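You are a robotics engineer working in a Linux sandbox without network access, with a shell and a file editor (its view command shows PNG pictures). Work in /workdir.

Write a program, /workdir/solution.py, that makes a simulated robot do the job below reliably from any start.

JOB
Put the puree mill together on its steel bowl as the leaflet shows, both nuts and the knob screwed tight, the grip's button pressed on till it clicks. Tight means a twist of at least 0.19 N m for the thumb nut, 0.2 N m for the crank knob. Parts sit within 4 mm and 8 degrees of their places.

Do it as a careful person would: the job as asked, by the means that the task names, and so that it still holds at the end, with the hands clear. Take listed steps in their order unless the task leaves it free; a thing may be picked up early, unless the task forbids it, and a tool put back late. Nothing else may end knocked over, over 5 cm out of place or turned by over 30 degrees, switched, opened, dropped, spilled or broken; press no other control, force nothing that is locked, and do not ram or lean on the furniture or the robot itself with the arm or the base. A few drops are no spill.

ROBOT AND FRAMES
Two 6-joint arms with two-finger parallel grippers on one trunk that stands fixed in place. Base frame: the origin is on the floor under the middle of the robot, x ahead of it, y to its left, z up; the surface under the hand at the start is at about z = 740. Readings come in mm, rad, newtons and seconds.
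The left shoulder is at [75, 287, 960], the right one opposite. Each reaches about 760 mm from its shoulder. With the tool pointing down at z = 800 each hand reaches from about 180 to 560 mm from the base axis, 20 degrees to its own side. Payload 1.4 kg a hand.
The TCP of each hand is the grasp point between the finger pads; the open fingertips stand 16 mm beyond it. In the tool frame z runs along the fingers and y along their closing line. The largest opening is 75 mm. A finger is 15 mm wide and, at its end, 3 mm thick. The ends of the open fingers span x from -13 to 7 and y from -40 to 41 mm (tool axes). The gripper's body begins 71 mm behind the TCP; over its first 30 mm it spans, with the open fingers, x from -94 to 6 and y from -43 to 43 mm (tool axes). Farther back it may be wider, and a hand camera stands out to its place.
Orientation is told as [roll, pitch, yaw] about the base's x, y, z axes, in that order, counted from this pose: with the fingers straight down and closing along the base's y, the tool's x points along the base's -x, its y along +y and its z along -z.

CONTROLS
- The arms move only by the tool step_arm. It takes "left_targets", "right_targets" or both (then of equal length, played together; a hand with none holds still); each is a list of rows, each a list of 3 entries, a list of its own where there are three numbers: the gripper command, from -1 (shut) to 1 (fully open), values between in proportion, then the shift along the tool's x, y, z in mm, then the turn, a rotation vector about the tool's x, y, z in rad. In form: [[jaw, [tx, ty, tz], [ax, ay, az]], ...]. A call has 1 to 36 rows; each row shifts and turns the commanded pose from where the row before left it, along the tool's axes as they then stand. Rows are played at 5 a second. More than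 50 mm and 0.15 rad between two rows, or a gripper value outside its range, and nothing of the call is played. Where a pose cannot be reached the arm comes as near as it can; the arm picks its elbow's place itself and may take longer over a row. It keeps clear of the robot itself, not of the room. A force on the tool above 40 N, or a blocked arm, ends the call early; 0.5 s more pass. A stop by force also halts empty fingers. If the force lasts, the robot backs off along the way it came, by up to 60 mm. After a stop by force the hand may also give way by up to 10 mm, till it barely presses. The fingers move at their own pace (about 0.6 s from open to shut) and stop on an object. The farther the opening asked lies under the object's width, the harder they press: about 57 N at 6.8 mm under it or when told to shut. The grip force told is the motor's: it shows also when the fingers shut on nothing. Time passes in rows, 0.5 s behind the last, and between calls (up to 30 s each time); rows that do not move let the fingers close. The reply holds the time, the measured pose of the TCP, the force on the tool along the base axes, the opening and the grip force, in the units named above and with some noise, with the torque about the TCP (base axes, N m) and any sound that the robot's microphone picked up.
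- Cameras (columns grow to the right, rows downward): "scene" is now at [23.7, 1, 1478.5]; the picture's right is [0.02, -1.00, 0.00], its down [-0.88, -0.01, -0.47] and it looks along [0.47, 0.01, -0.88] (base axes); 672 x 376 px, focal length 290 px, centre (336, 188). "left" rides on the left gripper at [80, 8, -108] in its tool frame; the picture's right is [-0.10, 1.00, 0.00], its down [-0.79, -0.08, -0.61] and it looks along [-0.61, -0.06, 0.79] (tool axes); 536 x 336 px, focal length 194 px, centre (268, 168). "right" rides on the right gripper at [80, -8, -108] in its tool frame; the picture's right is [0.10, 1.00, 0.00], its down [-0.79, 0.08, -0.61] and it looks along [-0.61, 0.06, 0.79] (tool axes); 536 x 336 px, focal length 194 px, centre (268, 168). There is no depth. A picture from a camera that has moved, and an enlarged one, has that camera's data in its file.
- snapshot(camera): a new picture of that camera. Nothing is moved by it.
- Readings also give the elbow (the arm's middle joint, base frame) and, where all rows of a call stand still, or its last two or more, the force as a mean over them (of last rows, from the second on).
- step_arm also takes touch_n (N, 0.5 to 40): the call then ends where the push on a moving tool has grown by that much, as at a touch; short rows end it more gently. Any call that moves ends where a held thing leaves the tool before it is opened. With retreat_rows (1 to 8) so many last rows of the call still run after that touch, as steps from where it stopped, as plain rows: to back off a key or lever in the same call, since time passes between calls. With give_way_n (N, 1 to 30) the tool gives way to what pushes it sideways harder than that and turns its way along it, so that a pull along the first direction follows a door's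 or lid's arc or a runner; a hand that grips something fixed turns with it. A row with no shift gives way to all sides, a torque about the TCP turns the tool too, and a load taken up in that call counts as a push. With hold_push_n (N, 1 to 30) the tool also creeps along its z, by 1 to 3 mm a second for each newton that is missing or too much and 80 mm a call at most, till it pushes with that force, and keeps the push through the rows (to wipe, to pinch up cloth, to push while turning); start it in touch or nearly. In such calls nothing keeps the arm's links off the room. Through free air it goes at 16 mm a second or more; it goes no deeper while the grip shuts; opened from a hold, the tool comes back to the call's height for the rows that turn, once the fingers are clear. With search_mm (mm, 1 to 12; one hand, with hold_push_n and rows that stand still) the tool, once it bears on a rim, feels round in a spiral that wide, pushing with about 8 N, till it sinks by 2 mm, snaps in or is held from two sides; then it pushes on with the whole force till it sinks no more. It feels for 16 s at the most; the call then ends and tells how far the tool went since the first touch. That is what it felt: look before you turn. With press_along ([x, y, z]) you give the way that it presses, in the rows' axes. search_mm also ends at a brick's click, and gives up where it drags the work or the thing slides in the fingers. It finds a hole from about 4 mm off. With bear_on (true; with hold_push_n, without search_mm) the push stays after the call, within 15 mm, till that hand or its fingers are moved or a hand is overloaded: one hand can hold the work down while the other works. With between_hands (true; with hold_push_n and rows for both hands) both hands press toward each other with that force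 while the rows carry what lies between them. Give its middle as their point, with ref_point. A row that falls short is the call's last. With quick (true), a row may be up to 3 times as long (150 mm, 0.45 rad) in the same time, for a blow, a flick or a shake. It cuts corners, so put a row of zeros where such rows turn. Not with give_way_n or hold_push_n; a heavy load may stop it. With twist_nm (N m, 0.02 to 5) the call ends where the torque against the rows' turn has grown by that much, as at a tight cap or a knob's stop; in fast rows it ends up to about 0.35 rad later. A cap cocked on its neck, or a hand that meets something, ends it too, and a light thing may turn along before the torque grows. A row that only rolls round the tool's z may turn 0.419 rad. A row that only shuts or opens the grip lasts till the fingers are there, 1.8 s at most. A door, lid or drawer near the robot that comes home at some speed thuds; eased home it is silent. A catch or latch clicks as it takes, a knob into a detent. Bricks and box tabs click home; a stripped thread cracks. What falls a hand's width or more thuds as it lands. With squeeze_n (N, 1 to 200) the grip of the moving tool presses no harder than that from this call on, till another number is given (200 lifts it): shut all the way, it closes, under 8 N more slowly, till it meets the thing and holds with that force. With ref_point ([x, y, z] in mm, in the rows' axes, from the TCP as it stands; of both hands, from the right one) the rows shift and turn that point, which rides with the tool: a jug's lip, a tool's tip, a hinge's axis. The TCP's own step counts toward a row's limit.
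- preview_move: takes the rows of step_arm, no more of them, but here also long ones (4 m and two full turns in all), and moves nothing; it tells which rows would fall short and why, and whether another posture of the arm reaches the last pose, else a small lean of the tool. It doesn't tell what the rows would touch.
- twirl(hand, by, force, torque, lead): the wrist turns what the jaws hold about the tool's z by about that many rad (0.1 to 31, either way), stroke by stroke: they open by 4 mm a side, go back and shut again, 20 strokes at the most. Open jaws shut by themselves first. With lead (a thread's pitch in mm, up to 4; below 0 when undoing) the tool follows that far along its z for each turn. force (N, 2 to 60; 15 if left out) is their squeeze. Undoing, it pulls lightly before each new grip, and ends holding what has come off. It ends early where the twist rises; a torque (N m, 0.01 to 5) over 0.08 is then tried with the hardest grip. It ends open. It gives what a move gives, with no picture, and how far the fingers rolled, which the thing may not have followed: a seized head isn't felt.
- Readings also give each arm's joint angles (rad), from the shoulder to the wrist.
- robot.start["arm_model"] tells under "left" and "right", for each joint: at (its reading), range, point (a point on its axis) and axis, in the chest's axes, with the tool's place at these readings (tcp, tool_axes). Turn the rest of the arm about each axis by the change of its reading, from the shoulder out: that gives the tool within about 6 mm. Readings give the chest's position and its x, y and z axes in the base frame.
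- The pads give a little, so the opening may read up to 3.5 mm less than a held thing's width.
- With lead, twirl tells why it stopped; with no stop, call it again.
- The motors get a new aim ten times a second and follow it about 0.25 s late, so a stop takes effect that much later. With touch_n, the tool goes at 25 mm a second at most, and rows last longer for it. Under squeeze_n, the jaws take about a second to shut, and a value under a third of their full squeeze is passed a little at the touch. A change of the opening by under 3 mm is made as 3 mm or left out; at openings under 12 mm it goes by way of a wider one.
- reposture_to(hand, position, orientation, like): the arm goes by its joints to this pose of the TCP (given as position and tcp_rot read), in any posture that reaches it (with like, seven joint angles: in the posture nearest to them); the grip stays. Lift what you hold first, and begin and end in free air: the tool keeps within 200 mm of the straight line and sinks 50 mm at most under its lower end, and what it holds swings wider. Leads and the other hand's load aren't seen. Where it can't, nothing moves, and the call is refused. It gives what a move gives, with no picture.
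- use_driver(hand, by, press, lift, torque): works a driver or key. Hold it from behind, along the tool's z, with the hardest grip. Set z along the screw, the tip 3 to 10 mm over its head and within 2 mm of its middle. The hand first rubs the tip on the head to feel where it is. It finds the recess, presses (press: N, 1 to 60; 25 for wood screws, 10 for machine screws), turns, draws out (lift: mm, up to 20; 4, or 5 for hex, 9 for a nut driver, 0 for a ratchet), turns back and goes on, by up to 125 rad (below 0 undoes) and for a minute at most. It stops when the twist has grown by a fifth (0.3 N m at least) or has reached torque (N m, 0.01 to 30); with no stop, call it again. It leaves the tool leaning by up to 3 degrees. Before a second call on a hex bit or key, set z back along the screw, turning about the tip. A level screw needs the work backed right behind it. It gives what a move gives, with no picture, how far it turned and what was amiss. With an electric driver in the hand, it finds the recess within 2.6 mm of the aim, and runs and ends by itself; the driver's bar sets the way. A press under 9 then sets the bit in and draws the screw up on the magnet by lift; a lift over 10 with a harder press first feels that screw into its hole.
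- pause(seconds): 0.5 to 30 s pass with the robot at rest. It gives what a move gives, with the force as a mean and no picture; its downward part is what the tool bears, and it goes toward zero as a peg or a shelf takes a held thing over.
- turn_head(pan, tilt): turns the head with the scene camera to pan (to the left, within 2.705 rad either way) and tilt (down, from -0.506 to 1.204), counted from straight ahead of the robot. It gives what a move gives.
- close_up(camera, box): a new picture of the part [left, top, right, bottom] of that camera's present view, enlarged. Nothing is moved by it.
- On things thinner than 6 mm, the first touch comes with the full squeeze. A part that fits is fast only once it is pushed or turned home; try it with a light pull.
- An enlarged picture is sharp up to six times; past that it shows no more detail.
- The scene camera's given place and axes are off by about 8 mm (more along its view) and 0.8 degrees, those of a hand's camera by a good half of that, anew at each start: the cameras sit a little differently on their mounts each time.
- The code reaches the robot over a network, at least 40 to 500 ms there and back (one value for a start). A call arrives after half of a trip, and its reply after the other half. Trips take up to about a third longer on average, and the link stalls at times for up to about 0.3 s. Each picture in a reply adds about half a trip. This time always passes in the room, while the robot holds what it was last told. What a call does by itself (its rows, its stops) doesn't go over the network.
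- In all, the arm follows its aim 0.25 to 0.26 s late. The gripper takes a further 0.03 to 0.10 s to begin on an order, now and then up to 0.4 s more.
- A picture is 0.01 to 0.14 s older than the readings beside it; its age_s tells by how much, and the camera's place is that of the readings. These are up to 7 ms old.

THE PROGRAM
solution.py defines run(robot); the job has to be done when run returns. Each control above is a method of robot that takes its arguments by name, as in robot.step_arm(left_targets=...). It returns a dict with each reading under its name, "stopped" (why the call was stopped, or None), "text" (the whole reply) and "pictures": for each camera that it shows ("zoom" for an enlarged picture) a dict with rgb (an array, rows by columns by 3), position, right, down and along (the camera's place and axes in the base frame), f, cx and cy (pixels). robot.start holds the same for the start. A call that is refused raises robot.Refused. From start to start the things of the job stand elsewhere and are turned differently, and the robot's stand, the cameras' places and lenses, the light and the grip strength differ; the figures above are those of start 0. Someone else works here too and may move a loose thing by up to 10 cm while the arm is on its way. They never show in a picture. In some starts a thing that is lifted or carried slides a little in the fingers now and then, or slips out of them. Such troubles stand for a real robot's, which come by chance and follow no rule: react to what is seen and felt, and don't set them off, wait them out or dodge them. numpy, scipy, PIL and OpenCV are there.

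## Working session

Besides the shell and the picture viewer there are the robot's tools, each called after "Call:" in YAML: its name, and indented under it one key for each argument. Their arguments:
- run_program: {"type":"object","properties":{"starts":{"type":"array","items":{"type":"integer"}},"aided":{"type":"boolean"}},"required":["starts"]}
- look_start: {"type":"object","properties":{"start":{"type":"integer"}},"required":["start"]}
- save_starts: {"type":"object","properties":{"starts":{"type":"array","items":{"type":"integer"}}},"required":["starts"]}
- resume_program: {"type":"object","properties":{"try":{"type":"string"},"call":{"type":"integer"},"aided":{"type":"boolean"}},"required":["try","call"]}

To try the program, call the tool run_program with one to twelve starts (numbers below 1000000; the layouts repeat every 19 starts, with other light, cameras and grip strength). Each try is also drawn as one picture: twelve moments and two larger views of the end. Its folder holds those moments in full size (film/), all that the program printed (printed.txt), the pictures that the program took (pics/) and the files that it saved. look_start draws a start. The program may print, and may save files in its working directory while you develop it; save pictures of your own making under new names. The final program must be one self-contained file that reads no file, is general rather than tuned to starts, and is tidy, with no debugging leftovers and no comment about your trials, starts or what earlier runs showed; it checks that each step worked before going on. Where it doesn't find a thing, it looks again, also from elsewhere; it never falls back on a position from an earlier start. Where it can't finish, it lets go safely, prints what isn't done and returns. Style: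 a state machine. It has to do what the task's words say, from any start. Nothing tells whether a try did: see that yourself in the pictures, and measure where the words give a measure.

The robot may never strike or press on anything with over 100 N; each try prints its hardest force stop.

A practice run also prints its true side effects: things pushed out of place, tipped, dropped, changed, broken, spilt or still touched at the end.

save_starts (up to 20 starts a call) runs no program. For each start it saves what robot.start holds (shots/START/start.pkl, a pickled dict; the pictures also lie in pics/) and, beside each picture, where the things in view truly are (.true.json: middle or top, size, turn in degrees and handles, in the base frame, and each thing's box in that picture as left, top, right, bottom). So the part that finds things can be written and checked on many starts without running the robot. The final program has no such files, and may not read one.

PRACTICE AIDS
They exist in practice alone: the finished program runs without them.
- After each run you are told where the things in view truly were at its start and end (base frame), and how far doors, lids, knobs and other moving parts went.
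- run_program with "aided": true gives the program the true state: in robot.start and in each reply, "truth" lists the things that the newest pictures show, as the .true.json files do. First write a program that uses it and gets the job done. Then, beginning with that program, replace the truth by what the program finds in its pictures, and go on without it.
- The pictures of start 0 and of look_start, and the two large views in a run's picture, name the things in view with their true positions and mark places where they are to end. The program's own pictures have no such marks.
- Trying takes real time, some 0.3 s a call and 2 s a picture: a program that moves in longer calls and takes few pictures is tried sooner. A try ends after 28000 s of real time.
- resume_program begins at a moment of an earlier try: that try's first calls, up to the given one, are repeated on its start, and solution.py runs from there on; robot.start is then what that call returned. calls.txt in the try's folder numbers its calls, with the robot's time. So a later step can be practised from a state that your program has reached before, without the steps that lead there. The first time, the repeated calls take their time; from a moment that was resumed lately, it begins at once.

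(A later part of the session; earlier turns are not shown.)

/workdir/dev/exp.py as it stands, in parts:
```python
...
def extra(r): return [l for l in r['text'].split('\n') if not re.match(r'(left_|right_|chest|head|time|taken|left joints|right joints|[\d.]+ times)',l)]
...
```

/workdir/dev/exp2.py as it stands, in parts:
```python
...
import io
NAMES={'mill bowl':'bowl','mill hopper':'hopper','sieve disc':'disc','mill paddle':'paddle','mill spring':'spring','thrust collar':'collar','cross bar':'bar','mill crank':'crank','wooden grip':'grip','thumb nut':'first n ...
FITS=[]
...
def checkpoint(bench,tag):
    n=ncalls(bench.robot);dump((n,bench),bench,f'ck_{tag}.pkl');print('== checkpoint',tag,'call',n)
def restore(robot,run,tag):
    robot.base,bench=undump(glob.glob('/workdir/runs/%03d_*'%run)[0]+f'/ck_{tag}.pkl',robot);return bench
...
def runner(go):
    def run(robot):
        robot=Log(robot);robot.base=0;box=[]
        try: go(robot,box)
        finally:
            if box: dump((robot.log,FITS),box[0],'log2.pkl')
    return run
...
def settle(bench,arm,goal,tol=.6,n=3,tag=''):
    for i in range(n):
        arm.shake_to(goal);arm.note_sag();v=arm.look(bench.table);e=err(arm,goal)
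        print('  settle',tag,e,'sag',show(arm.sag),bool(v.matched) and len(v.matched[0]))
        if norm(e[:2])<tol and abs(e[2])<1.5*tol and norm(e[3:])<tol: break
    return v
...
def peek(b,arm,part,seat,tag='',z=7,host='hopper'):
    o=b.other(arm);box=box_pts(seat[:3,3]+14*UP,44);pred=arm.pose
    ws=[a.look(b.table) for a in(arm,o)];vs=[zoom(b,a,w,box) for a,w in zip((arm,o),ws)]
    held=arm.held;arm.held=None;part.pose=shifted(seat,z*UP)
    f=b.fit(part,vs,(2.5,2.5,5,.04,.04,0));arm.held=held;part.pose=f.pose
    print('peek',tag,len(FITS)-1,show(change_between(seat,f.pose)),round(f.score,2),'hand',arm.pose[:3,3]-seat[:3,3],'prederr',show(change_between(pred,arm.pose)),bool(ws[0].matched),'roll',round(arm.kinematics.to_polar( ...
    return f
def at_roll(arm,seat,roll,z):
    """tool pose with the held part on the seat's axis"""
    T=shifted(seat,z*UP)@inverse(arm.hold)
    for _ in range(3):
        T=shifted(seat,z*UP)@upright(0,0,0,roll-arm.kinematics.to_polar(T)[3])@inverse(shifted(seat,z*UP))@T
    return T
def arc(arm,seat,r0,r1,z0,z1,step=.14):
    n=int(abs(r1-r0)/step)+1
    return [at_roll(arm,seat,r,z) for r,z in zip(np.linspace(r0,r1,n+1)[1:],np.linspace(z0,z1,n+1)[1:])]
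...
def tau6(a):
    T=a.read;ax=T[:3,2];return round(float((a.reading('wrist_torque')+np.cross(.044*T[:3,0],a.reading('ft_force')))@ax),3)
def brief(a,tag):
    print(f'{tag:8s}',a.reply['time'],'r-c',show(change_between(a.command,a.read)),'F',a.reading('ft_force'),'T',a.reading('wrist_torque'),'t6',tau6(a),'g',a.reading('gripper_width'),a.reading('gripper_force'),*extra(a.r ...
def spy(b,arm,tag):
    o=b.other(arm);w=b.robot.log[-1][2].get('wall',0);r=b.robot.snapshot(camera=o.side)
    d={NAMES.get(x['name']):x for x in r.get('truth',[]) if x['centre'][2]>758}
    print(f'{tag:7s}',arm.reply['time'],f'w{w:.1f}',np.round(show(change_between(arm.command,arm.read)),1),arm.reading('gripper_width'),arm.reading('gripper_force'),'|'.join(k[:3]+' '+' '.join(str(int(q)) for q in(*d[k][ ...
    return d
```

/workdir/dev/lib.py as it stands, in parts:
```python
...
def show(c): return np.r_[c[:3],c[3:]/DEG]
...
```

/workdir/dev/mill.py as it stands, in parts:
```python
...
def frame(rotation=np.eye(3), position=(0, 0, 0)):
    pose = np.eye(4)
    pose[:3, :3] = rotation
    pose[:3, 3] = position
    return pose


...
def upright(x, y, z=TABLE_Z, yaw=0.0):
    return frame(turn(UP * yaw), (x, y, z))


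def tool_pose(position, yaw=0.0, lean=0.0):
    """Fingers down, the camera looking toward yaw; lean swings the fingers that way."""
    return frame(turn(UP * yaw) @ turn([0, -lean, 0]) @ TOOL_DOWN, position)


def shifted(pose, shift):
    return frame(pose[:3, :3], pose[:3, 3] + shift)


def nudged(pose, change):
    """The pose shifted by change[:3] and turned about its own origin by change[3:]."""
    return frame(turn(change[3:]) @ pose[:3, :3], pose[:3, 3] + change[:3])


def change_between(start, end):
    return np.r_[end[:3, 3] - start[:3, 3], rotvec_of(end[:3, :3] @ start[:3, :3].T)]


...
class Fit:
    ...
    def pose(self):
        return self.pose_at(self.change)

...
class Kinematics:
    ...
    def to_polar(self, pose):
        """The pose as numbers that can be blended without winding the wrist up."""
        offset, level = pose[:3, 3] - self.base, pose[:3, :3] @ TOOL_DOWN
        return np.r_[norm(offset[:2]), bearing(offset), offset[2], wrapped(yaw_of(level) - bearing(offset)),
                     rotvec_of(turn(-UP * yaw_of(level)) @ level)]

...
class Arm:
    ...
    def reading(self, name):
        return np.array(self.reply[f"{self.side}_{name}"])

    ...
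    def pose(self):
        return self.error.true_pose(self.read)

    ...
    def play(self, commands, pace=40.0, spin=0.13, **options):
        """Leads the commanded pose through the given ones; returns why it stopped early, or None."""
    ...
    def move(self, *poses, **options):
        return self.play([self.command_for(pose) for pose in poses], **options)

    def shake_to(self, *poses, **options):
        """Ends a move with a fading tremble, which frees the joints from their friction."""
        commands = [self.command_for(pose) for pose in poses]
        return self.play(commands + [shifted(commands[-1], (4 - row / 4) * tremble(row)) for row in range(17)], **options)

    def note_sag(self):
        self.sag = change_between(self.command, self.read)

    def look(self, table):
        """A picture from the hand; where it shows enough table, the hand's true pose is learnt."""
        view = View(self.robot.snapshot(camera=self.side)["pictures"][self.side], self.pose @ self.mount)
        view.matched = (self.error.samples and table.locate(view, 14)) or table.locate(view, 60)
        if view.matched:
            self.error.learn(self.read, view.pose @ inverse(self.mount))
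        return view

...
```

```bash
cd /workdir; cat runs/014_start0/solution.py runs/015_start0/solution.py; cat runs/020_start0/printed.txt | cut -c1-260 | head -40; cat runs/015_start0/printed.txt | cut -c1-260 | head -50
```

```text
import sys; sys.path.insert(0,'/workdir/dev')
from exp2 import *
def go(robot,box):
    b=restore(robot,12,'bar');box.append(b);L,R=b.arms;p=b.parts
    p['paddle'].pose=upright(*p['paddle'].pose[:3,3],54*DEG)
    part=p['bar'];H=p['hopper'].pose;part.pose=upright(262.5,206,754,-126*DEG)
    g,seat=choose(b,L,part,[H@upright(0,0,66,a) for a in(0,np.pi)],(0,12));pick(b,L,part,g)
    seat=hover(b,L,seat,50,p['hopper'],H[:3,3]+70*UP,100);T=seat@inverse(L.hold)
    settle(b,L,shifted(T,24*UP),.5,3);sink(L,shifted(T,-2*UP),step=1.);st(L,'down');print(err(L,T));L.look(b.table);print(err(L,T))
    release(b,L,seat,60);verify(b,L,part,seat)
    checkpoint(b,'bar')
    H=p['hopper'].pose
    part=p['first nut'];g,_=choose(b,L,part,None);pick(b,L,part,g)
    seat=face(L,H@upright(86,0,72))
    seat=hover(b,L,seat,28,p['hopper'],seat[:3,3]+5*UP);W=1.8
    def look(tag):
        pred=L.pose;v=L.look(b.table);print(tag,'prederr',show(change_between(pred,L.pose)),bool(v.matched) and len(v.matched[0]),'read-cmd',show(change_between(L.command,L.read)),L.reading('joint angles'))
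    L.move(*arc(L,seat,0,-W,28,22),spin=.149);look('-W')
    L.move(*arc(L,seat,-W,W,22,22),spin=.149);look('+W')
    settle(b,L,at_roll(L,seat,W,16),.5,3);checkpoint(b,'over')
    sink(L,at_roll(L,seat,W,5),step=.7);st(L,'down');peek(b,L,part,seat,'down')
    L.move(*arc(L,seat,W,-W,5,4),spin=.149);st(L,'stroke');peek(b,L,part,seat,'stroke')
    L.move(at_roll(L,seat,-W,21),pace=4);st(L,'pull');f=peek(b,L,part,seat,'pull',11)
    checkpoint(b,'pulled')
    if f.pose[2,3]-seat[2,3]>13:
        L.move(*arc(L,seat,-W,W,21,18),spin=.149);settle(b,L,at_roll(L,seat,W,15),.5,2)
        L.play([L.command]*2,hold_push_n=8,search_mm=3);st(L,'search');L.command=L.read;peek(b,L,part,seat,'search')
        checkpoint(b,'searched');return
    L.move(at_roll(L,seat,-W,10),pace=4);L.opening=38;L.play([L.command]*2);st(L,'open');peek(b,L,part,seat,'open')
    for i in range(2):
        L.move(*arc(L,seat,-W,W,10,10),spin=.149);st(L,'back');peek(b,L,part,seat,'back')
        L.opening=0;L.play([L.command]*2);st(L,'shut')
        L.move(*arc(L,seat,W,-W,9,8),spin=.149);st(L,'stroke');peek(b,L,part,seat,'stroke')
        L.opening=38;L.play([L.command]*2)
    checkpoint(b,'three')
run=runner(go)
import sys; sys.path.insert(0,'/workdir/dev')
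from exp2 import *
def go(robot,box):
    b=restore(robot,12,'bar');box.append(b);L,R=b.arms;p=b.parts
    p['paddle'].pose=upright(*p['paddle'].pose[:3,3],54*DEG)
    part=p['bar'];H=p['hopper'].pose;part.pose=upright(265,206,754,-126*DEG)
    g,seat=choose(b,L,part,[H@upright(0,0,66,a) for a in(0,np.pi)],(0,12));pick(b,L,part,g)
    seat=hover(b,L,seat,50,p['hopper'],H[:3,3]+70*UP,100);T=seat@inverse(L.hold)
    settle(b,L,shifted(T,24*UP),.7,2);sink(L,shifted(T,-2*UP),step=1.);st(L,'down')
    release(b,L,seat,60);verify(b,L,part,seat)
    for A,name,x in((L,'first nut',86),):
        H=p['hopper'].pose;O=b.other(A)
        part=p[name];g,_=choose(b,A,part,None);pick(b,A,part,g);W=1.85
        seat=face(A,H@upright(x,0,72),-1.)
        seat=hover(b,A,seat,28,p['hopper'],seat[:3,3]+5*UP)
        A.move(*arc(A,seat,-1,W,28,20,.3),spin=.44,quick=True);A.look(b.table)
        settle(b,A,at_roll(A,seat,W,16),.6,3)
        sink(A,at_roll(A,seat,W,4),step=.7);brief(A,'down');peek(b,A,part,seat,'down')
        A.opening=23.5;z=5.
        for i in range(14):
            step=(.14,.25)[i%2] if z>1.2 else .14
            stop=A.move(*arc(A,seat,W,-W,z-1,z-1.5,step),spin=.44,quick=step>.15,**({} if z>1.2 else dict(twist_nm=.25)));brief(A,f'fwd{i}')
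            roll=A.kinematics.to_polar(A.pose)[3]
            if stop: A.command=nudged(A.read,-A.sag)
            A.opening=42;A.play([A.command]);brief(A,'open')
            v=zoom(b,O,O.look(b.table),box_pts(seat[:3,3]+10*UP,44));s=state(robot,'bowl','hopper','disc','bar','first nut');print('   ',s)
            if i==0: A.hold[0,3]=0;A.held=None
            A.move(*arc(A,seat,roll,W,z,z,.4),spin=.44,quick=True);brief(A,'back')
            f=peek(b,A,part,seat,i,z);z=f.pose[2,3]-seat[2,3];seat=shifted(seat,(f.pose[:3,3]-seat[:3,3])*(1,1,0))
            if s and any(t[0]=='disc' and t[3]<800 for t in s): return
            if z<.3 and stop: break
            A.opening=23.5;A.play([A.command]);brief(A,'shut')
        checkpoint(b,'seated')
        for op in(24.5,23.5,22):
            A.opening=op;A.play([A.command]);brief(A,'shut')
            for k in range(6):
                A.move(at_roll(A,seat,W-.08*(k+1),0));brief(A,f'tw{k}');O.look(b.table);print('   ',state(robot,'bowl','hopper','disc','bar','first nut'))
            A.opening=42;A.play([A.command]);brief(A,'open')
            f=peek(b,A,part,seat,i,0);seat=shifted(seat,(f.pose[:3,3]-seat[:3,3])*(1,1,0))
            A.shake_to(at_roll(A,seat,W,0));A.note_sag()
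        checkpoint(b,'tight')
run=runner(go)
down    571.6 w4.6 [-5.4 -2.4 -3.4  0.   0.3  0. ] 24.6 57.2 bow 355 7 777 -111 0|hop 354 7 842 84 0|dis 355 8 821 106 0|pad 354 8 854 53 0|bar 354 8 869 83 0|fir 364 92 885 -167 0
peek 0 0 [-0.42 -0.1   5.69 -0.34  0.17  0.  ] 0.81 hand [-1.7  -1.53 24.1 ] prederr [-0.77 -0.7  -1.41  0.11  0.03 -0.14] True roll 1.8 [([354.0, 7.0, 842.0], 84.0, 0), ([364.0, 93.0, 885.0], -167.0, 0)]
slack 0.914514508604662
  settle  [ 4.08  2.22  1.38  0.55 -0.43  0.07] sag [ 1.5   1.34  0.37  0.22 -0.59  0.08] 242
  settle  [-2.68 -1.51 -1.81 -0.15  0.27  0.1 ] sag [-0.66 -0.24 -1.28  0.05 -0.29  0.27] 255
holder   589.6 r-c [-0.26 -0.34 -0.68  0.11 -0.29  0.15] F [-0.2  0.2 -0.3] T [ 0.06 -0.15  0.04] t6 -0.114 g 29.4 57.0
shut    590.6 w3.4 [-5.7 -1.5 -3.7  0.3  0.1 -0.1] 25.2 16.1 bow 355 7 777 -111 0|hop 354 7 842 83 0|dis 354 8 821 106 0|pad 354 8 854 53 0|bar 354 8 869 83 0|fir 364 93 885 -167 0
rockA   594.6 w12.8 [-6.3 -3.1 -3.6  0.4  0.4 -0.7] 25.2 16.1 bow 355 7 777 -111 0|hop 354 7 842 83 0|dis 354 8 821 106 0|pad 354 8 854 53 0|bar 354 8 869 83 0|fir 364 93 885 -167 0
rockA   598.6 w12.1 [-5.6 -1.6 -4.1  0.3  0.3 -0.4] 25.2 15.9 bow 355 7 777 -111 0|hop 354 7 842 83 0|dis 354 8 821 106 0|pad 354 8 854 53 0|bar 354 8 869 83 0|fir 364 93 885 -166 0
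rockA   602.6 w11.8 [-6.1 -2.9 -3.3  0.3  0.  -0.7] 24.9 15.7 bow 355 7 777 -111 0|hop 354 7 842 83 0|dis 354 8 821 106 0|pad 354 8 854 53 0|bar 354 8 869 83 0|fir 364 93 885 -165 0
rockA   606.6 w12.6 [-5.4 -1.6 -3.7  0.4  0.  -0.6] 24.9 15.4 bow 355 7 777 -111 0|hop 354 7 842 83 0|dis 354 8 821 106 0|pad 354 8 854 53 0|bar 354 8 869 83 0|fir 364 93 885 -164 0
rockA   610.6 w12.0 [-5.4 -1.6 -4.   0.7  0.2 -0.3] 24.9 14.9 bow 355 7 777 -111 0|hop 354 7 842 83 0|dis 354 8 821 106 0|pad 354 8 854 53 0|bar 354 8 869 83 0|fir 364 93 885 -162 0
rockA   614.6 w13.0 [-6.1 -1.7 -4.1  0.5  0.1 -0.5] 24.6 13.7 bow 355 7 777 -111 0|hop 354 7 842 83 0|dis 354 8 820 106 0|pad 354 8 854 53 0|bar 354 8 869 83 0|fir 364 93 885 -159 0
goto    617.0 w8.3 [-5.3 -0.9 -2.9  0.5 -0.2  0.6] 24.6 13.9 bow 355 7 777 -111 0|hop 354 7 842 83 0|dis 354 8 820 106 0|pad 354 8 854 53 0|bar 354 8 869 83 0|fir 364 93 884 79 0
rockB   621.0 w13.5 [-5.3 -0.2 -3.3  0.4 -0.6 -0.5] 24.6 14.0 bow 355 7 777 -111 0|hop 354 7 842 83 0|dis 354 8 821 106 0|pad 354 8 854 53 0|bar 354 8 869 83 0|fir 363 93 884 78 0
rockB   625.0 w13.1 [-4.9 -0.4 -3.1  0.4 -0.4 -0.6] 24.6 14.0 bow 355 7 777 -111 0|hop 354 7 842 83 0|dis 354 8 821 106 0|pad 354 8 854 53 0|bar 354 8 869 83 0|fir 363 93 884 78 0
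rockB   628.9 w13.0 [-4.9 -0.3 -2.9  0.2 -0.5 -0.6] 24.6 13.6 bow 355 7 777 -111 0|hop 354 7 842 83 0|dis 354 8 821 106 0|pad 354 8 854 53 0|bar 354 8 869 83 0|fir 363 93 884 78 0
rockB   632.9 w13.1 [-5.6 -1.1 -2.6  0.4 -0.8 -0.6] 24.6 13.9 bow 355 7 777 -111 0|hop 354 7 842 84 0|dis 354 8 821 106 0|pad 354 8 854 53 0|bar 354 8 869 83 0|fir 363 93 884 78 0
rockB   636.9 w13.6 [-6.  -1.2 -2.6  0.7 -0.4 -0.8] 24.6 13.6 bow 355 7 777 -111 0|hop 354 7 842 84 0|dis 354 8 821 106 0|pad 354 8 854 53 0|bar 354 8 869 83 0|fir 363 93 884 78 0
rockB   640.9 w14.1 [-5.1 -0.8 -2.7  0.3 -0.5 -0.6] 24.6 14.1 bow 355 7 777 -111 0|hop 354 7 842 84 0|dis 354 8 821 106 0|pad 354 8 854 53 0|bar 354 8 869 83 0|fir 363 92 884 79 0
rockB   644.9 w14.1 [-5.5 -1.7 -2.5  0.6 -0.5 -0.8] 24.6 13.9 bow 355 7 777 -111 0|hop 354 7 842 84 0|dis 354 8 820 106 0|pad 354 8 854 53 0|bar 354 8 869 83 0|fir 363 92 884 79 0
rockB   648.9 w13.1 [-5.5 -0.8 -2.5  0.7 -0.5 -0.5] 24.6 14.0 bow 355 7 777 -111 0|hop 354 7 842 84 0|dis 354 8 820 106 0|pad 354 8 854 53 0|bar 354 8 869 83 0|fir 363 92 884 79 0
rockB   652.9 w14.5 [-4.6 -0.7 -2.7  0.6 -0.7 -0.4] 24.6 13.6 bow 355 7 777 -111 0|hop 354 7 842 84 0|dis 354 8 820 106 0|pad 354 8 854 53 0|bar 354 8 869 83 0|fir 363 92 884 79 0
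choose bar 12.2 [222.09  -0.54 767.     1.48   0.     0.     0.  ]
pick bar fit 0 [ 0.16 -0.8   0.   -0.   -0.    0.23] 0.8
  settle grasp [-3.69 -2.3  -4.57  0.14 -0.19 -0.3 ] sag [-4.35 -1.18 -2.    0.53  0.03 -0.07] 228
  settle grasp [-0.2   0.21 -0.91 -0.06  0.1  -0.07] sag [-4.07 -0.42 -2.7   0.53  0.14  0.1 ] 203
  closed l 463.4 true [249.65 187.16 766.09] read-cmd [-4.47 -0.32 -2.7   0.52  0.3  -0.01] F [-0.4  0.2  1.1] T [-0.01  0.    0.02] g 25.2 56.6
  lifted l 468.3 true [250.15 186.52 797.28] read-cmd [-4.21 -0.76 -2.42  0.58  0.55  0.09] F [-0.6  0.8 -1.1] T [-0.03  0.02  0.01] g 25.2 57.1
  held [0] 1 [-0.16  0.06 -0.26  0.31 -0.94  0.04] 0.68 342
  held [1] 1 [ 1.03  0.76  0.04  0.54 -0.04 -0.13] 0.84 456
  held [0, 1] 1 [-0.1   0.01 -0.44  0.74 -0.22  0.16] 0.76 811
  host [0] 2 [ 0.17  0.08 -0.  ] [ 0.03 -0.04 -0.16] 0.77 435
  host [1] 2 [-0.06 -0.04  0.  ] [-0.04 -0.    0.02] 0.64 952
  host [0, 1] 2 [ 0.13  0.16 -0.21] [-0.03 -0.03  0.06] 0.68 1356
  settle  [ 1.44  1.73  1.18 -0.08  0.23 -0.11] sag [-2.57 -1.34 -3.25  0.44  0.34 -0.2 ] 143
  settle  [-0.54 -0.82  0.62 -0.12 -0.27  0.4 ] sag [-3.22 -2.2  -2.56  0.29  0.07  0.2 ] 155
down l 499.3 true [359.17  33.63 878.56] read-cmd [-2.89 -0.76 -0.49  0.48  0.03  0.32] F [-6.9  5.8 -1.3] T [ 0.03 -0.08  0.09] g 25.2 56.9
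  opened l 500.5 true [359.37  32.96 877.33] read-cmd [-2.69 -1.46 -1.69  0.38 -0.24  0.2 ] F [ 1.6 -1.3  0.9] T [ 0.04 -0.01  0.04] g 44.2 0.0
verify bar 3 [ 0.93  0.11 -0.31  0.24 -0.03 -0.07] 0.7 at [356.55   9.19 865.63] rel [-0.02  0.94 -0.31  0.06  0.23 -0.07] [('cross bar', [355.0, 8.0, 869.0], 84.0, 0, [866.0, 872.0])]
choose first nut 10.4 [361.39  -0.43 760.     0.8    0.     0.     0.  ]
pick first nut fit 4 [ 0.02  0.02 -0.   -0.    0.    0.  ] 0.73
  settle grasp [-0.71  2.08 -1.82 -0.    0.47  0.01] sag [-4.45 -1.21 -2.98  0.44  0.24  0.03] 369
  settle grasp [ 0.35 -0.58  0.85 -0.19 -0.12  0.02] sag [-3.81 -1.28 -2.21  0.22  0.12  0.13] 369
  closed l 520.4 true [388.23 147.82 760.85] read-cmd [-3.91 -1.18 -2.21  0.22  0.12  0.13] F [ 0.3 -0.4 -0.3] T [0.02 0.04 0.  ] g 24.6 57.2
  lifted l 525.0 true [387.39 149.03 789.13] read-cmd [-4.39 -0.53 -3.09  0.1   0.15  0.04] F [ 0.6 -0.9 -1. ] T [-0.01  0.    0.01] g 24.6 57.1
  held [0] 5 [ 0.17  0.12  0.71 -0.37  0.32 -0.  ] 0.71 184
  held [1] 5 [ 0.21 -0.31  1.36 -0.49 -0.33 -0.  ] 0.66 135
  held [0, 1] 5 [-0.07  0.03  1.15 -0.32  0.1  -0.  ] 0.58 313
  host [0] 6 [-0.08 -0.06 -0.  ] [ 0.07 -0.08  0.14] 0.64 432
  host [1] 6 [-0.34 -0.12 -0.  ] [-0.02  0.01  0.13] 0.57 223
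  host [0, 1] 6 [-0.14 -0.03  0.02] [ 0.12 -0.12  0.15] 0.63 683
  settle  [-0.48  0.87 -1.22  0.15  0.19  0.17] sag [-3.77 -0.77 -3.97  0.51  0.38  0.07] 185
  settle  [-0.27  0.13 -0.74 -0.01 -0.01  0.33] sag [-4.46 -0.79 -4.7   0.5   0.32  0.34] 185
down     553.8 r-c [-3.59 -0.14 -2.09  0.47  0.25  0.27] F [ 1.5 -1.4  1.6] T [0.03 0.05 0.03] t6 -0.114 g 24.6 57.1
peek down 7 [-0.26 -0.45  7.38 -0.55 -0.08  0.  ] 0.69 hand [-0.07  0.01 27.58] prederr [-0.92 -0.5  -0.18  0.   -0.15 -0.21] True roll 1.84 [([355.0, 7.0, 842.0], 84.0, 0), ([364.0, 92.0, 886.0], 41.0, 0)]
fwd0     561.1 r-c [-4.19 -1.21 -5.18  0.39  0.59  0.7 ] F [-1.   2.  -2.4] T [-0.02  0.01  0.04] t6 -0.136 g 25.2 13.8
open     562.1 r-c [-3.89 -1.01 -5.08  0.46  0.5   0.58] F [ 1.8  0.1 -0.4] T [0.03 0.03 0.04] t6 0.004 g 42.3 0.0
    [('bowl', 355, 6, 777, -111, 0), ('pper', 355, 7, 842, 83, 0), ('disc', 356, 8, 820, 106, 0), ('bar', 355, 8, 869, 83, 0), (' nut', 365, 93, 884, -169, 0)]
back     565.2 r-c [-3.09 -2.91 -3.97  0.21  0.39  0.05] F [ 6.5 -3.8  1.3] T [ 0.05  0.08 -0.07] t6 -0.256 g 42.3 0.0
peek 0 8 [ 0.57  0.19  5.28 -0.48  0.15  0.  ] 0.82 hand [ 1.32 -2.11 26.08] prederr [-0.06  0.07 -0.82  0.04  0.16 -0.05] True roll 1.85 [([355.0, 7.0, 842.0], 83.0, 0), ([365.0, 93.0, 884.0], -169.0, 0)]
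shut     567.5 r-c [-4.19 -2.71 -4.17  0.32  0.34 -0.06] F [ 0.9 -0.5  0.5] T [-0.04  0.11  0.02] t6 -0.064 g 25.2 11.7
fwd1     571.1 r-c [-3.47 -0.17 -5.    0.72  0.12  0.92] F [ 3.1 -1.9  1. ] T [-0.1  -0.03  0.09] t6 0.056 g 25.2 11.9
open     572.1 r-c [-3.67 -0.67 -5.4   0.65  0.41  0.46] F [ 1.1 -0.7 -0.4] T [ 0.   -0.03  0.05] t6 0.003 g 42.3 0.0
    [('bowl', 355, 6, 777, -111, 0), ('pper', 355, 7, 842, 83, 0), ('disc', 355, 8, 820, 106, 0), ('bar', 355, 8, 869, 83, 0), (' nut', 365, 93, 884, -19, 0)]
back     575.4 r-c [-4.73 -1.91 -3.28  0.21  0.45 -0.37] F [ 6.1 -3.7  1.2] T [ 0.03  0.06 -0.05] t6 -0.26 g 42.3 0.1
peek 1 9 [ 0.17  0.17  4.69 -0.4   0.17  0.  ] 0.82 hand [-0.13 -0.81 28.49] prederr [ 0.13  0.41  0.6  -0.01 -0.05  0.16] True roll 1.84 [([355.0, 7.0, 842.0], 83.0, 0), ([365.0, 93.0, 884.0], -19.0, 0)]
shut     577.6 r-c [-5.03 -1.41 -4.38  0.32  0.4  -0.02] F [ 1.8 -1.2  0.2] T [-0.04 -0.05 -0.05] t6 -0.045 g 25.2 11.2
fwd2     583.7 r-c [-3.36 -0.98 -3.66  0.32  0.09  0.49] F [1.1 0.2 0.6] T [-0.06  0.01  0.11] t6 -0.089 g 25.2 11.2
open     584.7 r-c [-4.16 -0.78 -3.76  0.51  0.22  0.55] F [ 1.   0.5 -0.7] T [-0.01  0.01  0.05] t6 -0.042 g 42.3 0.1
    [('bowl', 355, 6, 777, -111, 0), ('pper', 355, 7, 842, 83, 0), ('disc', 356, 7, 820, 105, 0), ('bar', 355, 8, 869, 83, 0), (' nut', 366, 92, 883, 132, 0)]
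back     587.8 r-c [-4.56 -2.57 -3.58  0.19  0.53 -0.07] F [ 6.4 -3.9  0.2] T [ 0.05  0.02 -0.07] t6 -0.255 g 42.3 0.1
peek 2 10 [ 1.2  -0.28  4.23 -0.42  0.26  0.  ] 0.81 hand [-0.02 -2.   26.77] prederr [ 0.06 -0.15 -0.22  0.02  0.03 -0.23] True roll 1.84 [([355.0, 7.0, 842.0], 83.0, 0), ([366.0, 92.0, 883.0], 132.0, 0)]
```

View /workdir/runs/020_start0/film.png

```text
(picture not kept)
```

```bash
cd /workdir; cat > solution.py <<'EOF'
import sys; sys.path.insert(0,'/workdir/dev')
from exp2 import *
def go(robot,box):
    b=restore(robot,14,'pulled');box.append(b);L,R=b.arms;p=b.parts
    A=L;O=R;part=p['first nut'];W=1.8;z=5.5
    seat=p['hopper'].pose@upright(86,0,72)
    def nut(tag):
        r=robot.snapshot(camera=O.side);d=[x for x in r.get('truth',[]) if x['centre'][2]>758 and x['name'] in('thumb nut','mill hopper')]
        print(f'{tag:7s}',A.reply['time'],'roll',round(A.kinematics.to_polar(A.pose)[3]/DEG,1),np.round(show(change_between(A.command,A.read)),1),'F',A.reading('ft_force'),'Tz',A.reading('wrist_torque')[2],'t6',tau6(A),'g',A.reading('gripper_width'),A.reading('gripper_force'),[(x['centre'][2],x['yaw']) for x in d],*extra(A.reply))
    A.move(at_roll(A,seat,-W,6),pace=4)
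    A.opening=42;A.play([A.command]);A.hold[0,3]=0;A.held=None
    A.move(*arc(A,seat,-W,W,z,z,.4),spin=.44,quick=True)
    f=peek(b,A,part,seat,0,z);seat=shifted(seat,(f.pose[:3,3]-seat[:3,3])*(1,1,0))
    H=shifted(p['hopper'].pose,(-.7,0,0));G=H@tool_pose((-88,0,59),0,42*DEG)@frame(position=(0,0,-14))
    O.opening=50;O.move(shifted(G,30*UP));O.look(b.table);settle(b,O,G,1,3);O.opening=0;O.play([O.command]*2);brief(O,'holder')
    for i in range(14):
        A.opening=23.5;A.play([A.command])
        slow=z<.75
        if slow: checkpoint(b,f'near{i}')
        stop=A.move(*arc(A,seat,W,-W,z,z-.6,.14 if slow else .3),spin=.44,quick=not slow,twist_nm=.2);nut(f'fwd{i}')
        roll=A.kinematics.to_polar(A.pose)[3]
        if stop: A.command=nudged(A.read,-A.sag*0)
        A.opening=42;A.play([A.command])
        A.move(*arc(A,seat,roll,W,z,z,.4),spin=.44,quick=True);nut('back')
        f=peek(b,A,part,seat,i,z);z=f.pose[2,3]-seat[2,3];seat=shifted(seat,(f.pose[:3,3]-seat[:3,3])*(1,1,0))
        if slow and stop: break
    checkpoint(b,'seated')
    for op in(24.5,23.5,22):
        A.shake_to(at_roll(A,seat,1,0));A.note_sag();A.look(b.table);A.shake_to(at_roll(A,seat,1,0))
        A.opening=op;A.play([A.command]);nut('shut')
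        for k in (.03,.06,.1,.15,.22,.3,.45):
            A.move(at_roll(A,seat,1-k,0));nut(f'tw{k}')
        A.opening=42;A.play([A.command]);nut('open')
    checkpoint(b,'tight')
run=runner(go)
EOF
cd dev; python3 mock.py | tail -12 | cut -c1-200
```

```text
tw0.45  160.6 roll 31.5 [ 0. -0.  0. -0. -0. -0.] F [-0.2  0.7  0.5] Tz 0.05 t6 -0.02 g 23.5 0.1 [] 
open    161.5 roll 31.5 [ 0. -0.  0. -0. -0. -0.] F [-0.2  0.7  0.5] Tz 0.05 t6 -0.02 g 42.00000000000001 0.1 [] 
shut    171.6 roll 57.3 [ 0. -0.  0. -0. -0. -0.] F [-0.2  0.7  0.5] Tz 0.05 t6 -0.018 g 22.0 0.1 [] 
tw0.03  172.5 roll 55.6 [ 0. -0.  0. -0. -0. -0.] F [-0.2  0.7  0.5] Tz 0.05 t6 -0.018 g 22.0 0.1 [] 
tw0.06  173.4 roll 53.9 [ 0. -0.  0. -0. -0. -0.] F [-0.2  0.7  0.5] Tz 0.05 t6 -0.018 g 22.0 0.1 [] 
tw0.1   174.3 roll 51.6 [ 0. -0.  0. -0. -0. -0.] F [-0.2  0.7  0.5] Tz 0.05 t6 -0.018 g 22.0 0.1 [] 
tw0.15  175.2 roll 48.7 [ 0. -0.  0. -0. -0. -0.] F [-0.2  0.7  0.5] Tz 0.05 t6 -0.018 g 22.0 0.1 [] 
tw0.22  176.1 roll 44.7 [ 0. -0.  0. -0. -0. -0.] F [-0.2  0.7  0.5] Tz 0.05 t6 -0.018 g 22.0 0.1 [] 
tw0.3   177.0 roll 40.1 [ 0. -0.  0. -0. -0. -0.] F [-0.2  0.7  0.5] Tz 0.05 t6 -0.019 g 22.0 0.1 [] 
tw0.45  178.1 roll 31.5 [ 0. -0.  0. -0. -0. -0.] F [-0.2  0.7  0.5] Tz 0.05 t6 -0.02 g 22.0 0.1 [] 
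open    179.0 roll 31.5 [ 0. -0.  0. -0. -0. -0.] F [-0.2  0.7  0.5] Tz 0.05 t6 -0.02 g 42.00000000000001 0.1 [] 
== checkpoint tight call 454
```

Call:
resume_program:
  try: "014_start0"
  call: 303
  aided: true

```text
start 0: the program ran to its end; ended at 764 s after 187 calls; force stops 0; side effects: mill hopper is still touched; picture: runs/021_start0/film.png
truly, at the start (base frame, mm): mill bowl middle [409.0, 15.0, 777.0], turned -110.0 degrees; mill hopper middle [498.0, 348.0, 782.0], turned -159.0 degrees; sieve disc middle [540.0, -158.0, 757.0], turned 81.0 degrees; mill paddle middle [549.0, -321.0, 788.0], turned -41.0 degrees; mill spring middle [216.0, -21.0, 747.0], turned 135.0 degrees; thrust collar middle [404.0, -171.0, 743.0], turned 120.0 degrees; cross bar middle [261.0, 206.0, 757.0], turned -125.0 degrees; mill crank middle [310.0, -121.0, 767.0], turned -83.0 degrees; wooden grip middle [220.0, -223.0, 757.0], turned -119.0 degrees; thumb nut middle [387.0, 147.0, 747.0], turned -9.0 degrees; thumb nut middle [514.0, 171.0, 747.0], turned -157.0 degrees; crank knob middle [233.0, -377.0, 747.0], turned 168.0 degrees; grip button middle [325.0, -198.0, 747.0], turned -38.0 degrees; bar rest middle [261.0, 206.0, 747.0], turned -125.0 degrees
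truly, at the end (base frame, mm): mill bowl middle [354.0, 7.0, 777.0], turned -110.0 degrees; mill hopper middle [354.0, 7.0, 842.0], turned 84.0 degrees; sieve disc middle [354.0, 8.0, 821.0], turned 107.0 degrees; mill paddle middle [354.0, 8.0, 854.0], turned 54.0 degrees; mill spring middle [355.0, 9.0, 852.0], turned -122.0 degrees; thrust collar middle [354.0, 9.0, 862.0], turned 150.0 degrees; cross bar middle [354.0, 8.0, 869.0], turned 84.0 degrees; mill crank middle [310.0, -121.0, 767.0], turned -83.0 degrees; wooden grip middle [220.0, -223.0, 757.0], turned -119.0 degrees; thumb nut middle [362.0, 93.0, 879.0], turned -14.0 degrees; thumb nut middle [514.0, 171.0, 747.0], turned -157.0 degrees; crank knob middle [233.0, -377.0, 747.0], turned 168.0 degrees; grip button middle [325.0, -198.0, 747.0], turned -38.0 degrees; bar rest middle [261.0, 206.0, 747.0], turned -125.0 degrees; leaflet middle [749.0, 81.0, 873.0], turned -92.0 degrees
84.0), (879.0, -13.0)]
shut    736.0 roll 57.0 [-1.3  1.9 -0.2  0.6  0.4 -0.2] F [0.5 0.  0.2] Tz -0.02 t6 0.016 g 25.2 12.0 [(842.0, 84.0), (879.0, -13.0)]
tw0.03  737.0 roll 56.2 [-2.2  1.7 -0.5  0.5  0.4  0.6] F [-5.9  4.8 -0.4] Tz 0.02 t6 0.258 g 25.2 11.8 [(842.0, 84.0), (879.0, -13.0)]
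tw0.06  737.9 roll 54.7 [-1.8  1.8 -0.2  0.5  0.4  0.8] F [-2.5  1.1 -0.5] Tz 0.12 t6 -0.039 g 25.2 11.8 [(842.0, 84.0), (879.0, -13.0)]
tw0.1   738.9 roll 52.9 [-1.7  1.8 -0.   0.3  0.3  1.3] F [-1.2 -0.4 -0.5] Tz 0.11 t6 -0.11 g 25.2 12.1 [(842.0, 84.0), (879.0, -13.0)]
tw0.15  739.9 roll 50.1 [-1.   2.  -0.4  0.   0.1  1.5] F [-2.   1.3  0. ] Tz 0.08 t6 -0.001 g 25.2 12.8 [(842.0, 84.0), (879.0, -13.0)]
tw0.22  740.9 roll 45.2 [-0.1  1.7 -0.2 -0.1  0.1  0.7] F [ 4.4 -2.8 -0.3] Tz 0.1 t6 -0.244 g 25.2 12.0 [(842.0, 84.0), (879.0, -13.0)]
tw0.3   741.9 roll 40.7 [-1.2  1.7 -0.1  0.   0.2  0.7] F [-7.1  3.7  0. ] Tz 0.1 t6 0.073 g 24.9 10.7 [(842.0, 84.0), (879.0, -13.0)]
tw0.45  743.1 roll 32.6 [-1.5  1.4  0.1  0.3  0.3  1.1] F [-2.6  2.1 -0.1] Tz 0.1 t6 -0.018 g 24.9 9.9 [(842.0, 84.0), (879.0, -13.0)]
open    744.3 roll 32.1 [-1.2  1.8 -0.3  0.2  0.2  0.7] F [ 1.3 -0.1  0.2] Tz 0.03 t6 -0.028 g 41.7 0.1 [(842.0, 84.0), (879.0, -13.0)]
shut    755.0 roll 57.3 [-2.5  2.  -1.2  0.5  0.2 -0.2] F [ 5.5 -3.6  1.2] Tz 0.01 t6 -0.233 g 24.9 22.1 [(842.0, 84.0), (879.0, -13.0)]
tw0.03  755.9 roll 56.9 [-3.1  2.1 -1.4  0.7  0.4  1. ] F [-3.6  1.7 -0.2] Tz 0.1 t6 0.02 g 24.9 21.7 [(842.0, 84.0), (879.0, -13.0)]
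tw0.06  756.9 roll 55.5 [-2.5  1.8 -1.7  0.5  0.4  1.4] F [-5.   3.1  0.2] Tz 0.13 t6 0.065 g 24.9 22.8 [(842.0, 84.0), (879.0, -13.0)]
tw0.1   757.9 roll 53.2 [-2.6  2.  -1.4  0.6  0.4  1.4] F [-2.1  0.8 -0.5] Tz 0.12 t6 -0.061 g 24.9 22.4 [(842.0, 84.0), (879.0, -13.0)]
tw0.15  758.8 roll 50.3 [-2.5  2.3 -1.3  0.4  0.5  1.4] F [-2.4  0.2  0.1] Tz 0.13 t6 -0.096 g 24.9 23.0 [(842.0, 84.0), (879.0, -13.0)]
tw0.22  759.8 roll 45.9 [-2.3  2.  -1.3  0.5  0.5  1. ] F [-3.7  1.6  0. ] Tz 0.13 t6 -0.036 g 24.9 22.6 [(842.0, 84.0), (879.0, -14.0)]
tw0.3   761.0 roll 40.8 [-1.1  2.  -0.6  0.2  0.3  0.6] F [ 6.8 -3.9  1.8] Tz 0.07 t6 -0.25 g 24.6 21.2 [(842.0, 84.0), (879.0, -14.0)]
tw0.45  762.1 roll 33.8 [-1.6  2.  -0.8  0.4  0.5  2.1] F [-1.4  0.8 -0.6] Tz 0.16 t6 -0.128 g 24.4 20.3 [(842.0, 84.0), (879.0, -14.0)]
open    763.3 roll 32.7 [-1.2  2.   0.1  0.4  0.4  1.1] F [-1.1  1.6 -0.6] Tz 0.05 t6 0.014 g 42.6 0.1 [(842.0, 84.0), (879.0, -14.0)]
== checkpoint tight call 490
```

```bash
cd /workdir; cat runs/021_start0/printed.txt | cut -c1-235 | head -64 | grep -v '^back'
```

```text
peek 0 0 [-0.47 -0.08  5.65 -0.38  0.21  0.  ] 0.8 hand [-1.34 -0.87 24.24] prederr [-0.01 -0.02 -1.15 -0.   -0.05  0.1 ] True roll 1.8 [([354.0, 7.0, 842.0], 84.0, 0), ([364.0, 93.0, 885.0], -167.0, 0)]
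  settle  [ 1.5   1.93  0.03  0.4  -0.12  0.01] sag [ 0.25  0.9  -1.    0.31 -0.17  0.06] 241
  settle  [-0.31 -0.82  0.47 -0.14 -0.12  0.03] sag [-0.49  0.18 -0.46  0.15 -0.25  0.05] 243
holder   590.0 r-c [-0.79  0.18 -0.56  0.1  -0.15  0.12] F [-0.7 -0.3  0.3] T [ 0.01  0.05 -0.05] t6 0.1 g 29.1 56.9
fwd0    594.6 roll -102.8 [-4.5 -0.1 -4.6  0.5  0.1  0.6] F [ 5.1 -4.1  0.7] Tz 0.1 t6 0.181 g 24.9 15.7 [(842.0, 84.0), (884.0, -10.0)]
peek 0 1 [-0.31  0.24  4.94 -0.63  0.04  0.  ] 0.7 hand [-1.13 -2.2  26.11] prederr [ 0.14  0.46 -0.12  0.04  0.11 -0.01] True roll 1.8 [([354.0, 7.0, 842.0], 84.0, 0), ([363.0, 93.0, 884.0], -10.0, 0)]
fwd1    604.5 roll -103.0 [-3.5  0.8 -3.9  0.7  0.1  0.6] F [ 3.3 -2.4  1.5] Tz 0.07 t6 0.101 g 24.9 11.1 [(842.0, 84.0), (883.0, 147.0)]
peek 1 2 [-0.11 -0.27  4.39 -0.67  0.05  0.  ] 0.69 hand [-1.27 -2.72 25.96] prederr [-0.66 -1.08  0.03  0.1  -0.01 -0.3 ] True roll 1.8 [([354.0, 7.0, 842.0], 84.0, 0), ([363.0, 93.0, 883.0], 147.0, 0)]
fwd2    614.8 roll -102.6 [-3.8  0.7 -1.9  0.7 -0.   0.9] F [ 1.6 -1.  -0.2] Tz 0.07 t6 0.005 g 24.9 11.7 [(842.0, 84.0), (883.0, -59.0)]
peek 2 3 [-0.23  0.07  3.84 -0.69 -0.04  0.  ] 0.7 hand [-0.52 -0.56 25.27] prederr [ 0.85  1.1   0.21 -0.09  0.01  0.3 ] True roll 1.8 [([354.0, 7.0, 842.0], 84.0, 0), ([363.0, 93.0, 883.0], -59.0, 0)]
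fwd3    624.8 roll -102.7 [-5.1  0.1 -2.9  0.3  0.1  0.6] F [-1.   2.3  1.1] Tz 0.08 t6 -0.189 g 24.9 15.1 [(842.0, 84.0), (882.0, 95.0)]
peek 3 4 [ 0.   -0.01  3.28 -0.67  0.15  0.  ] 0.72 hand [-1.42 -1.02 24.34] prederr [ 0.37  0.03 -0.34  0.04 -0.08  0.21] True roll 1.8 [([354.0, 7.0, 842.0], 84.0, 0), ([363.0, 93.0, 882.0], 95.0, 0)]
fwd4    635.1 roll -102.9 [-4.6  0.4 -2.8  0.4  0.1  0.5] F [ 3.8 -3.2 -0.1] Tz 0.1 t6 0.112 g 25.2 16.2 [(842.0, 84.0), (882.0, -110.0)]
peek 4 5 [-0.29 -0.18  2.69 -0.92 -0.1   0.  ] 0.65 hand [-1.53 -1.29 24.54] prederr [ 0.    0.13  0.7  -0.05 -0.   -0.12] True roll 1.8 [([354.0, 7.0, 842.0], 84.0, 0), ([362.0, 93.0, 882.0], -110.0, 0)]
fwd5    645.2 roll -102.6 [-4.   0.4 -1.9  0.6  0.   0.8] F [ 3.5 -1.8  0.8] Tz 0.09 t6 0.066 g 25.2 12.2 [(842.0, 84.0), (881.0, 46.0)]
peek 5 6 [-0.14  0.19  2.1  -0.97 -0.31  0.  ] 0.66 hand [-2.76 -1.52 21.92] prederr [-0.89 -0.43 -0.52  0.05  0.08 -0.03] True roll 1.8 [([354.0, 7.0, 842.0], 84.0, 0), ([362.0, 93.0, 881.0], 46.0, 0)]
fwd6    655.2 roll -102.9 [-5.  -0.  -3.5  0.4  0.2  0.4] F [ 4.  -2.3  0.7] Tz 0.09 t6 0.096 g 24.9 9.3 [(842.0, 84.0), (881.0, -152.0)]
peek 6 7 [-0.32  0.16  1.54 -0.92 -0.26  0.  ] 0.68 hand [-1.7  -1.06 22.56] prederr [-0.59 -0.65  0.03  0.01 -0.03 -0.36] True roll 1.79 [([353.0, 7.0, 842.0], 84.0, 0), ([362.0, 93.0, 881.0], -152.0, 0)]
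fwd7    665.0 roll -102.7 [-4.  -0.4 -2.9  0.3 -0.   0.6] F [1.2 0.1 0.4] Tz 0.09 t6 -0.064 g 24.9 15.5 [(842.0, 84.0), (880.0, 2.0)]
peek 7 8 [-0.23 -0.37  1.2  -0.88  0.4   0.  ] 0.72 hand [-0.23 -0.53 22.04] prederr [ 0.82  0.39  0.09 -0.08 -0.03  0.19] True roll 1.8 [([353.0, 7.0, 842.0], 84.0, 0), ([362.0, 93.0, 880.0], 2.0, 0)]
fwd8    675.2 roll -102.9 [-4.5 -0.7 -2.9  0.1 -0.   0.3] F [ 4.9 -4.6  1.6] Tz 0.05 t6 0.244 g 24.9 15.6 [(842.0, 84.0), (879.0, 155.0)]
peek 8 9 [ 0.38  0.18  0.57 -1.06 -0.03  0.  ] 0.68 hand [-0.13 -1.34 21.37] prederr [ 0.4   0.52 -0.27  0.12  0.07  0.18] True roll 1.8 [([354.0, 7.0, 842.0], 84.0, 0), ([362.0, 93.0, 879.0], 155.0, 0)]
== checkpoint near9 call 408
fwd9    689.4 roll -102.4 [-4.5  0.1 -3.1  0.2  0.3  1. ] F [ 2.1 -1.4  1.5] Tz 0.07 t6 0.035 g 25.2 16.0 [(842.0, 84.0), (879.0, -12.0)]
peek 9 10 [-0.06 -0.03  0.01 -1.09  0.05  0.  ] 0.69 hand [-1.23 -1.75 21.57] prederr [-1.12 -0.94  0.18  0.04 -0.04 -0.27] True roll 1.8 [([354.0, 7.0, 842.0], 84.0, 0), ([362.0, 93.0, 879.0], -12.0, 0)]
== checkpoint near10 call 418
fwd10   701.1 roll -6.7 [0. 0. 0. 0. 0. 0.] F [-0.1  0.9 -0.6] Tz -0.01 t6 0.036 g 23.2 0.9 [(842.0, 84.0), (879.0, -13.0)] stopped in row 14 (left hand): the held thing left the tool; the commanded pose is now the measured one
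peek 10 11 [-0.31  0.24  0.07 -0.96  0.25  0.  ] 0.66 hand [ 4.08  1.49 22.46] prederr [ 1.08  0.85  0.19 -0.23  0.04  0.14] True roll 1.79 [([353.0, 7.0, 842.0], 84.0, 0), ([362.0, 93.0, 879.0], -13.0, 0)]
== checkpoint seated call 427
shut    716.7 roll 57.2 [-2.   1.1 -1.4  0.1  0.4 -0.2] F [ 0.9 -1.6 -0.1] Tz 0.01 t6 -0.091 g 25.5 6.2 [(842.0, 84.0), (879.0, -13.0)]
tw0.03  717.7 roll 56.4 [-2.3  1.  -1.4 -0.   0.4  0.7] F [-0.5 -0.4 -0.6] Tz 0.05 t6 -0.058 g 25.5 7.0 [(842.0, 84.0), (879.0, -13.0)]
tw0.06  718.9 roll 54.7 [-1.5  0.7 -1.2  0.   0.6  0.7] F [ 6.5 -4.6  0.8] Tz 0.16 t6 -0.432 g 25.5 6.9 [(842.0, 84.0), (879.0, -13.0)]
tw0.1   719.9 roll 52.5 [-1.4  1.7 -1.6 -0.1  0.5  0.9] F [-4.6  2.3  0.6] Tz 0.1 t6 0.051 g 25.5 7.0 [(842.0, 84.0), (879.0, -13.0)]
tw0.15  720.8 roll 49.5 [-1.1  0.6 -1.4 -0.2  0.3  0.7] F [-4.3  2.2 -0.5] Tz 0.09 t6 0.044 g 25.5 7.7 [(842.0, 84.0), (879.0, -13.0)]
tw0.22  721.8 roll 45.7 [-1.6  1.3 -1.4 -0.   0.1  1. ] F [-4.3  0.9  0.3] Tz 0.12 t6 -0.054 g 25.5 7.0 [(842.0, 84.0), (879.0, -13.0)]
tw0.3   722.8 roll 40.9 [-0.7  1.  -1.   0.   0.2  0.7] F [-2.1  0.9  0.3] Tz 0.02 t6 0.028 g 25.2 6.3 [(842.0, 84.0), (879.0, -13.0)]
tw0.45  724.0 roll 32.6 [ 0.3  0.7 -1.2 -0.2 -0.2  1.1] F [-1.   0.4 -0.5] Tz 0.07 t6 -0.055 g 25.2 5.3 [(842.0, 84.0), (879.0, -13.0)]
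open    725.3 roll 32.4 [-0.   1.1 -1.1 -0.2 -0.2  1. ] F [-1.4  2.  -0.9] Tz 0.1 t6 -0.021 g 42.0 0.0 [(842.0, 84.0), (879.0, -13.0)]
shut    736.0 roll 57.0 [-1.3  1.9 -0.2  0.6  0.4 -0.2] F [0.5 0.  0.2] Tz -0.02 t6 0.016 g 25.2 12.0 [(842.0, 84.0), (879.0, -13.0)]
tw0.03  737.0 roll 56.2 [-2.2  1.7 -0.5  0.5  0.4  0.6] F [-5.9  4.8 -0.4] Tz 0.02 t6 0.258 g 25.2 11.8 [(842.0, 84.0), (879.0, -13.0)]
tw0.06  737.9 roll 54.7 [-1.8  1.8 -0.2  0.5  0.4  0.8] F [-2.5  1.1 -0.5] Tz 0.12 t6 -0.039 g 25.2 11.8 [(842.0, 84.0), (879.0, -13.0)]
tw0.1   738.9 roll 52.9 [-1.7  1.8 -0.   0.3  0.3  1.3] F [-1.2 -0.4 -0.5] Tz 0.11 t6 -0.11 g 25.2 12.1 [(842.0, 84.0), (879.0, -13.0)]
tw0.15  739.9 roll 50.1 [-1.   2.  -0.4  0.   0.1  1.5] F [-2.   1.3  0. ] Tz 0.08 t6 -0.001 g 25.2 12.8 [(842.0, 84.0), (879.0, -13.0)]
tw0.22  740.9 roll 45.2 [-0.1  1.7 -0.2 -0.1  0.1  0.7] F [ 4.4 -2.8 -0.3] Tz 0.1 t6 -0.244 g 25.2 12.0 [(842.0, 84.0), (879.0, -13.0)]
tw0.3   741.9 roll 40.7 [-1.2  1.7 -0.1  0.   0.2  0.7] F [-7.1  3.7  0. ] Tz 0.1 t6 0.073 g 24.9 10.7 [(842.0, 84.0), (879.0, -13.0)]
tw0.45  743.1 roll 32.6 [-1.5  1.4  0.1  0.3  0.3  1.1] F [-2.6  2.1 -0.1] Tz 0.1 t6 -0.018 g 24.9 9.9 [(842.0, 84.0), (879.0, -13.0)]
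open    744.3 roll 32.1 [-1.2  1.8 -0.3  0.2  0.2  0.7] F [ 1.3 -0.1  0.2] Tz 0.03 t6 -0.028 g 41.7 0.1 [(842.0, 84.0), (879.0, -13.0)]
shut    755.0 roll 57.3 [-2.5  2.  -1.2  0.5  0.2 -0.2] F [ 5.5 -3.6  1.2] Tz 0.01 t6 -0.233 g 24.9 22.1 [(842.0, 84.0), (879.0, -13.0)]
tw0.03  755.9 roll 56.9 [-3.1  2.1 -1.4  0.7  0.4  1. ] F [-3.6  1.7 -0.2] Tz 0.1 t6 0.02 g 24.9 21.7 [(842.0, 84.0), (879.0, -13.0)]
tw0.06  756.9 roll 55.5 [-2.5  1.8 -1.7  0.5  0.4  1.4] F [-5.   3.1  0.2] Tz 0.13 t6 0.065 g 24.9 22.8 [(842.0, 84.0), (879.0, -13.0)]
tw0.1   757.9 roll 53.2 [-2.6  2.  -1.4  0.6  0.4  1.4] F [-2.1  0.8 -0.5] Tz 0.12 t6 -0.061 g 24.9 22.4 [(842.0, 84.0), (879.0, -13.0)]
tw0.15  758.8 roll 50.3 [-2.5  2.3 -1.3  0.4  0.5  1.4] F [-2.4  0.2  0.1] Tz 0.13 t6 -0.096 g 24.9 23.0 [(842.0, 84.0), (879.0, -13.0)]
tw0.22  759.8 roll 45.9 [-2.3  2.  -1.3  0.5  0.5  1. ] F [-3.7  1.6  0. ] Tz 0.13 t6 -0.036 g 24.9 22.6 [(842.0, 84.0), (879.0, -14.0)]
```

```bash
cd /workdir; cat > solution.py <<'EOF'
import sys; sys.path.insert(0,'/workdir/dev')
from exp2 import *
def go(robot,box):
    b=restore(robot,21,'seated');box.append(b);L,R=b.arms;p=b.parts
    A=L;O=R;part=p['first nut'];W=1.8
    seat=p['hopper'].pose@upright(86,0,72)
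    def nut(tag):
        r=robot.snapshot(camera=O.side);d=[x for x in r.get('truth',[]) if x['centre'][2]>758 and x['name'] in('thumb nut','mill hopper')]
        print(f'{tag:7s}',A.reply['time'],'roll',round(A.kinematics.to_polar(A.pose)[3]/DEG,1),np.round(show(change_between(A.command,A.read)),1),'F',A.reading('ft_force'),'Tz',A.reading('wrist_torque')[2],'t6',tau6(A),'g',A.reading('gripper_width'),A.reading('gripper_force'),[(*x['centre'],x['yaw']) for x in d],*extra(A.reply))
    f=peek(b,A,part,seat,0,0);seat=shifted(seat,(f.pose[:3,3]-seat[:3,3])*(1,1,0))
    A.hold[0,3]=-1.5
    def centre():
        A.shake_to(at_roll(A,seat,.5,-1));A.note_sag();A.look(b.table);A.shake_to(at_roll(A,seat,.5,-1))
    centre()
    A.opening=0;A.play([A.command]);nut('shut')
    for k in (.03,.06,.09,.12):
        A.move(at_roll(A,seat,.5-k,-1));nut(f'tw{k}')
    A.move(at_roll(A,seat,.5-.03,-1));nut('relax')
    A.opening=42;A.play([A.command]);nut('open')
    for tq in(.15,.3):
        centre();A.opening=0;A.play([A.command]);nut('shut')
        A.move(*arc(A,seat,.5,0,-1,-1,.03),twist_nm=tq);nut(f'nm{tq}')
        A.opening=42;A.play([A.command]);nut('open')
    for tq in(.3,.8):
        centre();A.opening=34;A.play([A.command])
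        A.reply=robot.twirl(hand='left',by=1.,torque=tq,lead=1,force=30);A.command=A.read;nut(f'twirl{tq}')
        A.opening=42;A.play([A.command]);nut('open')
    checkpoint(b,'tight')
run=runner(go)
EOF
cd dev; python3 mock.py | tail -3 | cut -c1-200
```

```text
twirl0.8 67.0 roll 28.6 [0. 0. 0. 0. 0. 0.] F [-0.2  0.7  0.5] Tz 0.05 t6 -0.021 g 34.0 0.1 [] 
open    67.9 roll 28.6 [0. 0. 0. 0. 0. 0.] F [-0.2  0.7  0.5] Tz 0.05 t6 -0.021 g 42.00000000000001 0.1 [] 
== checkpoint tight call 473
```

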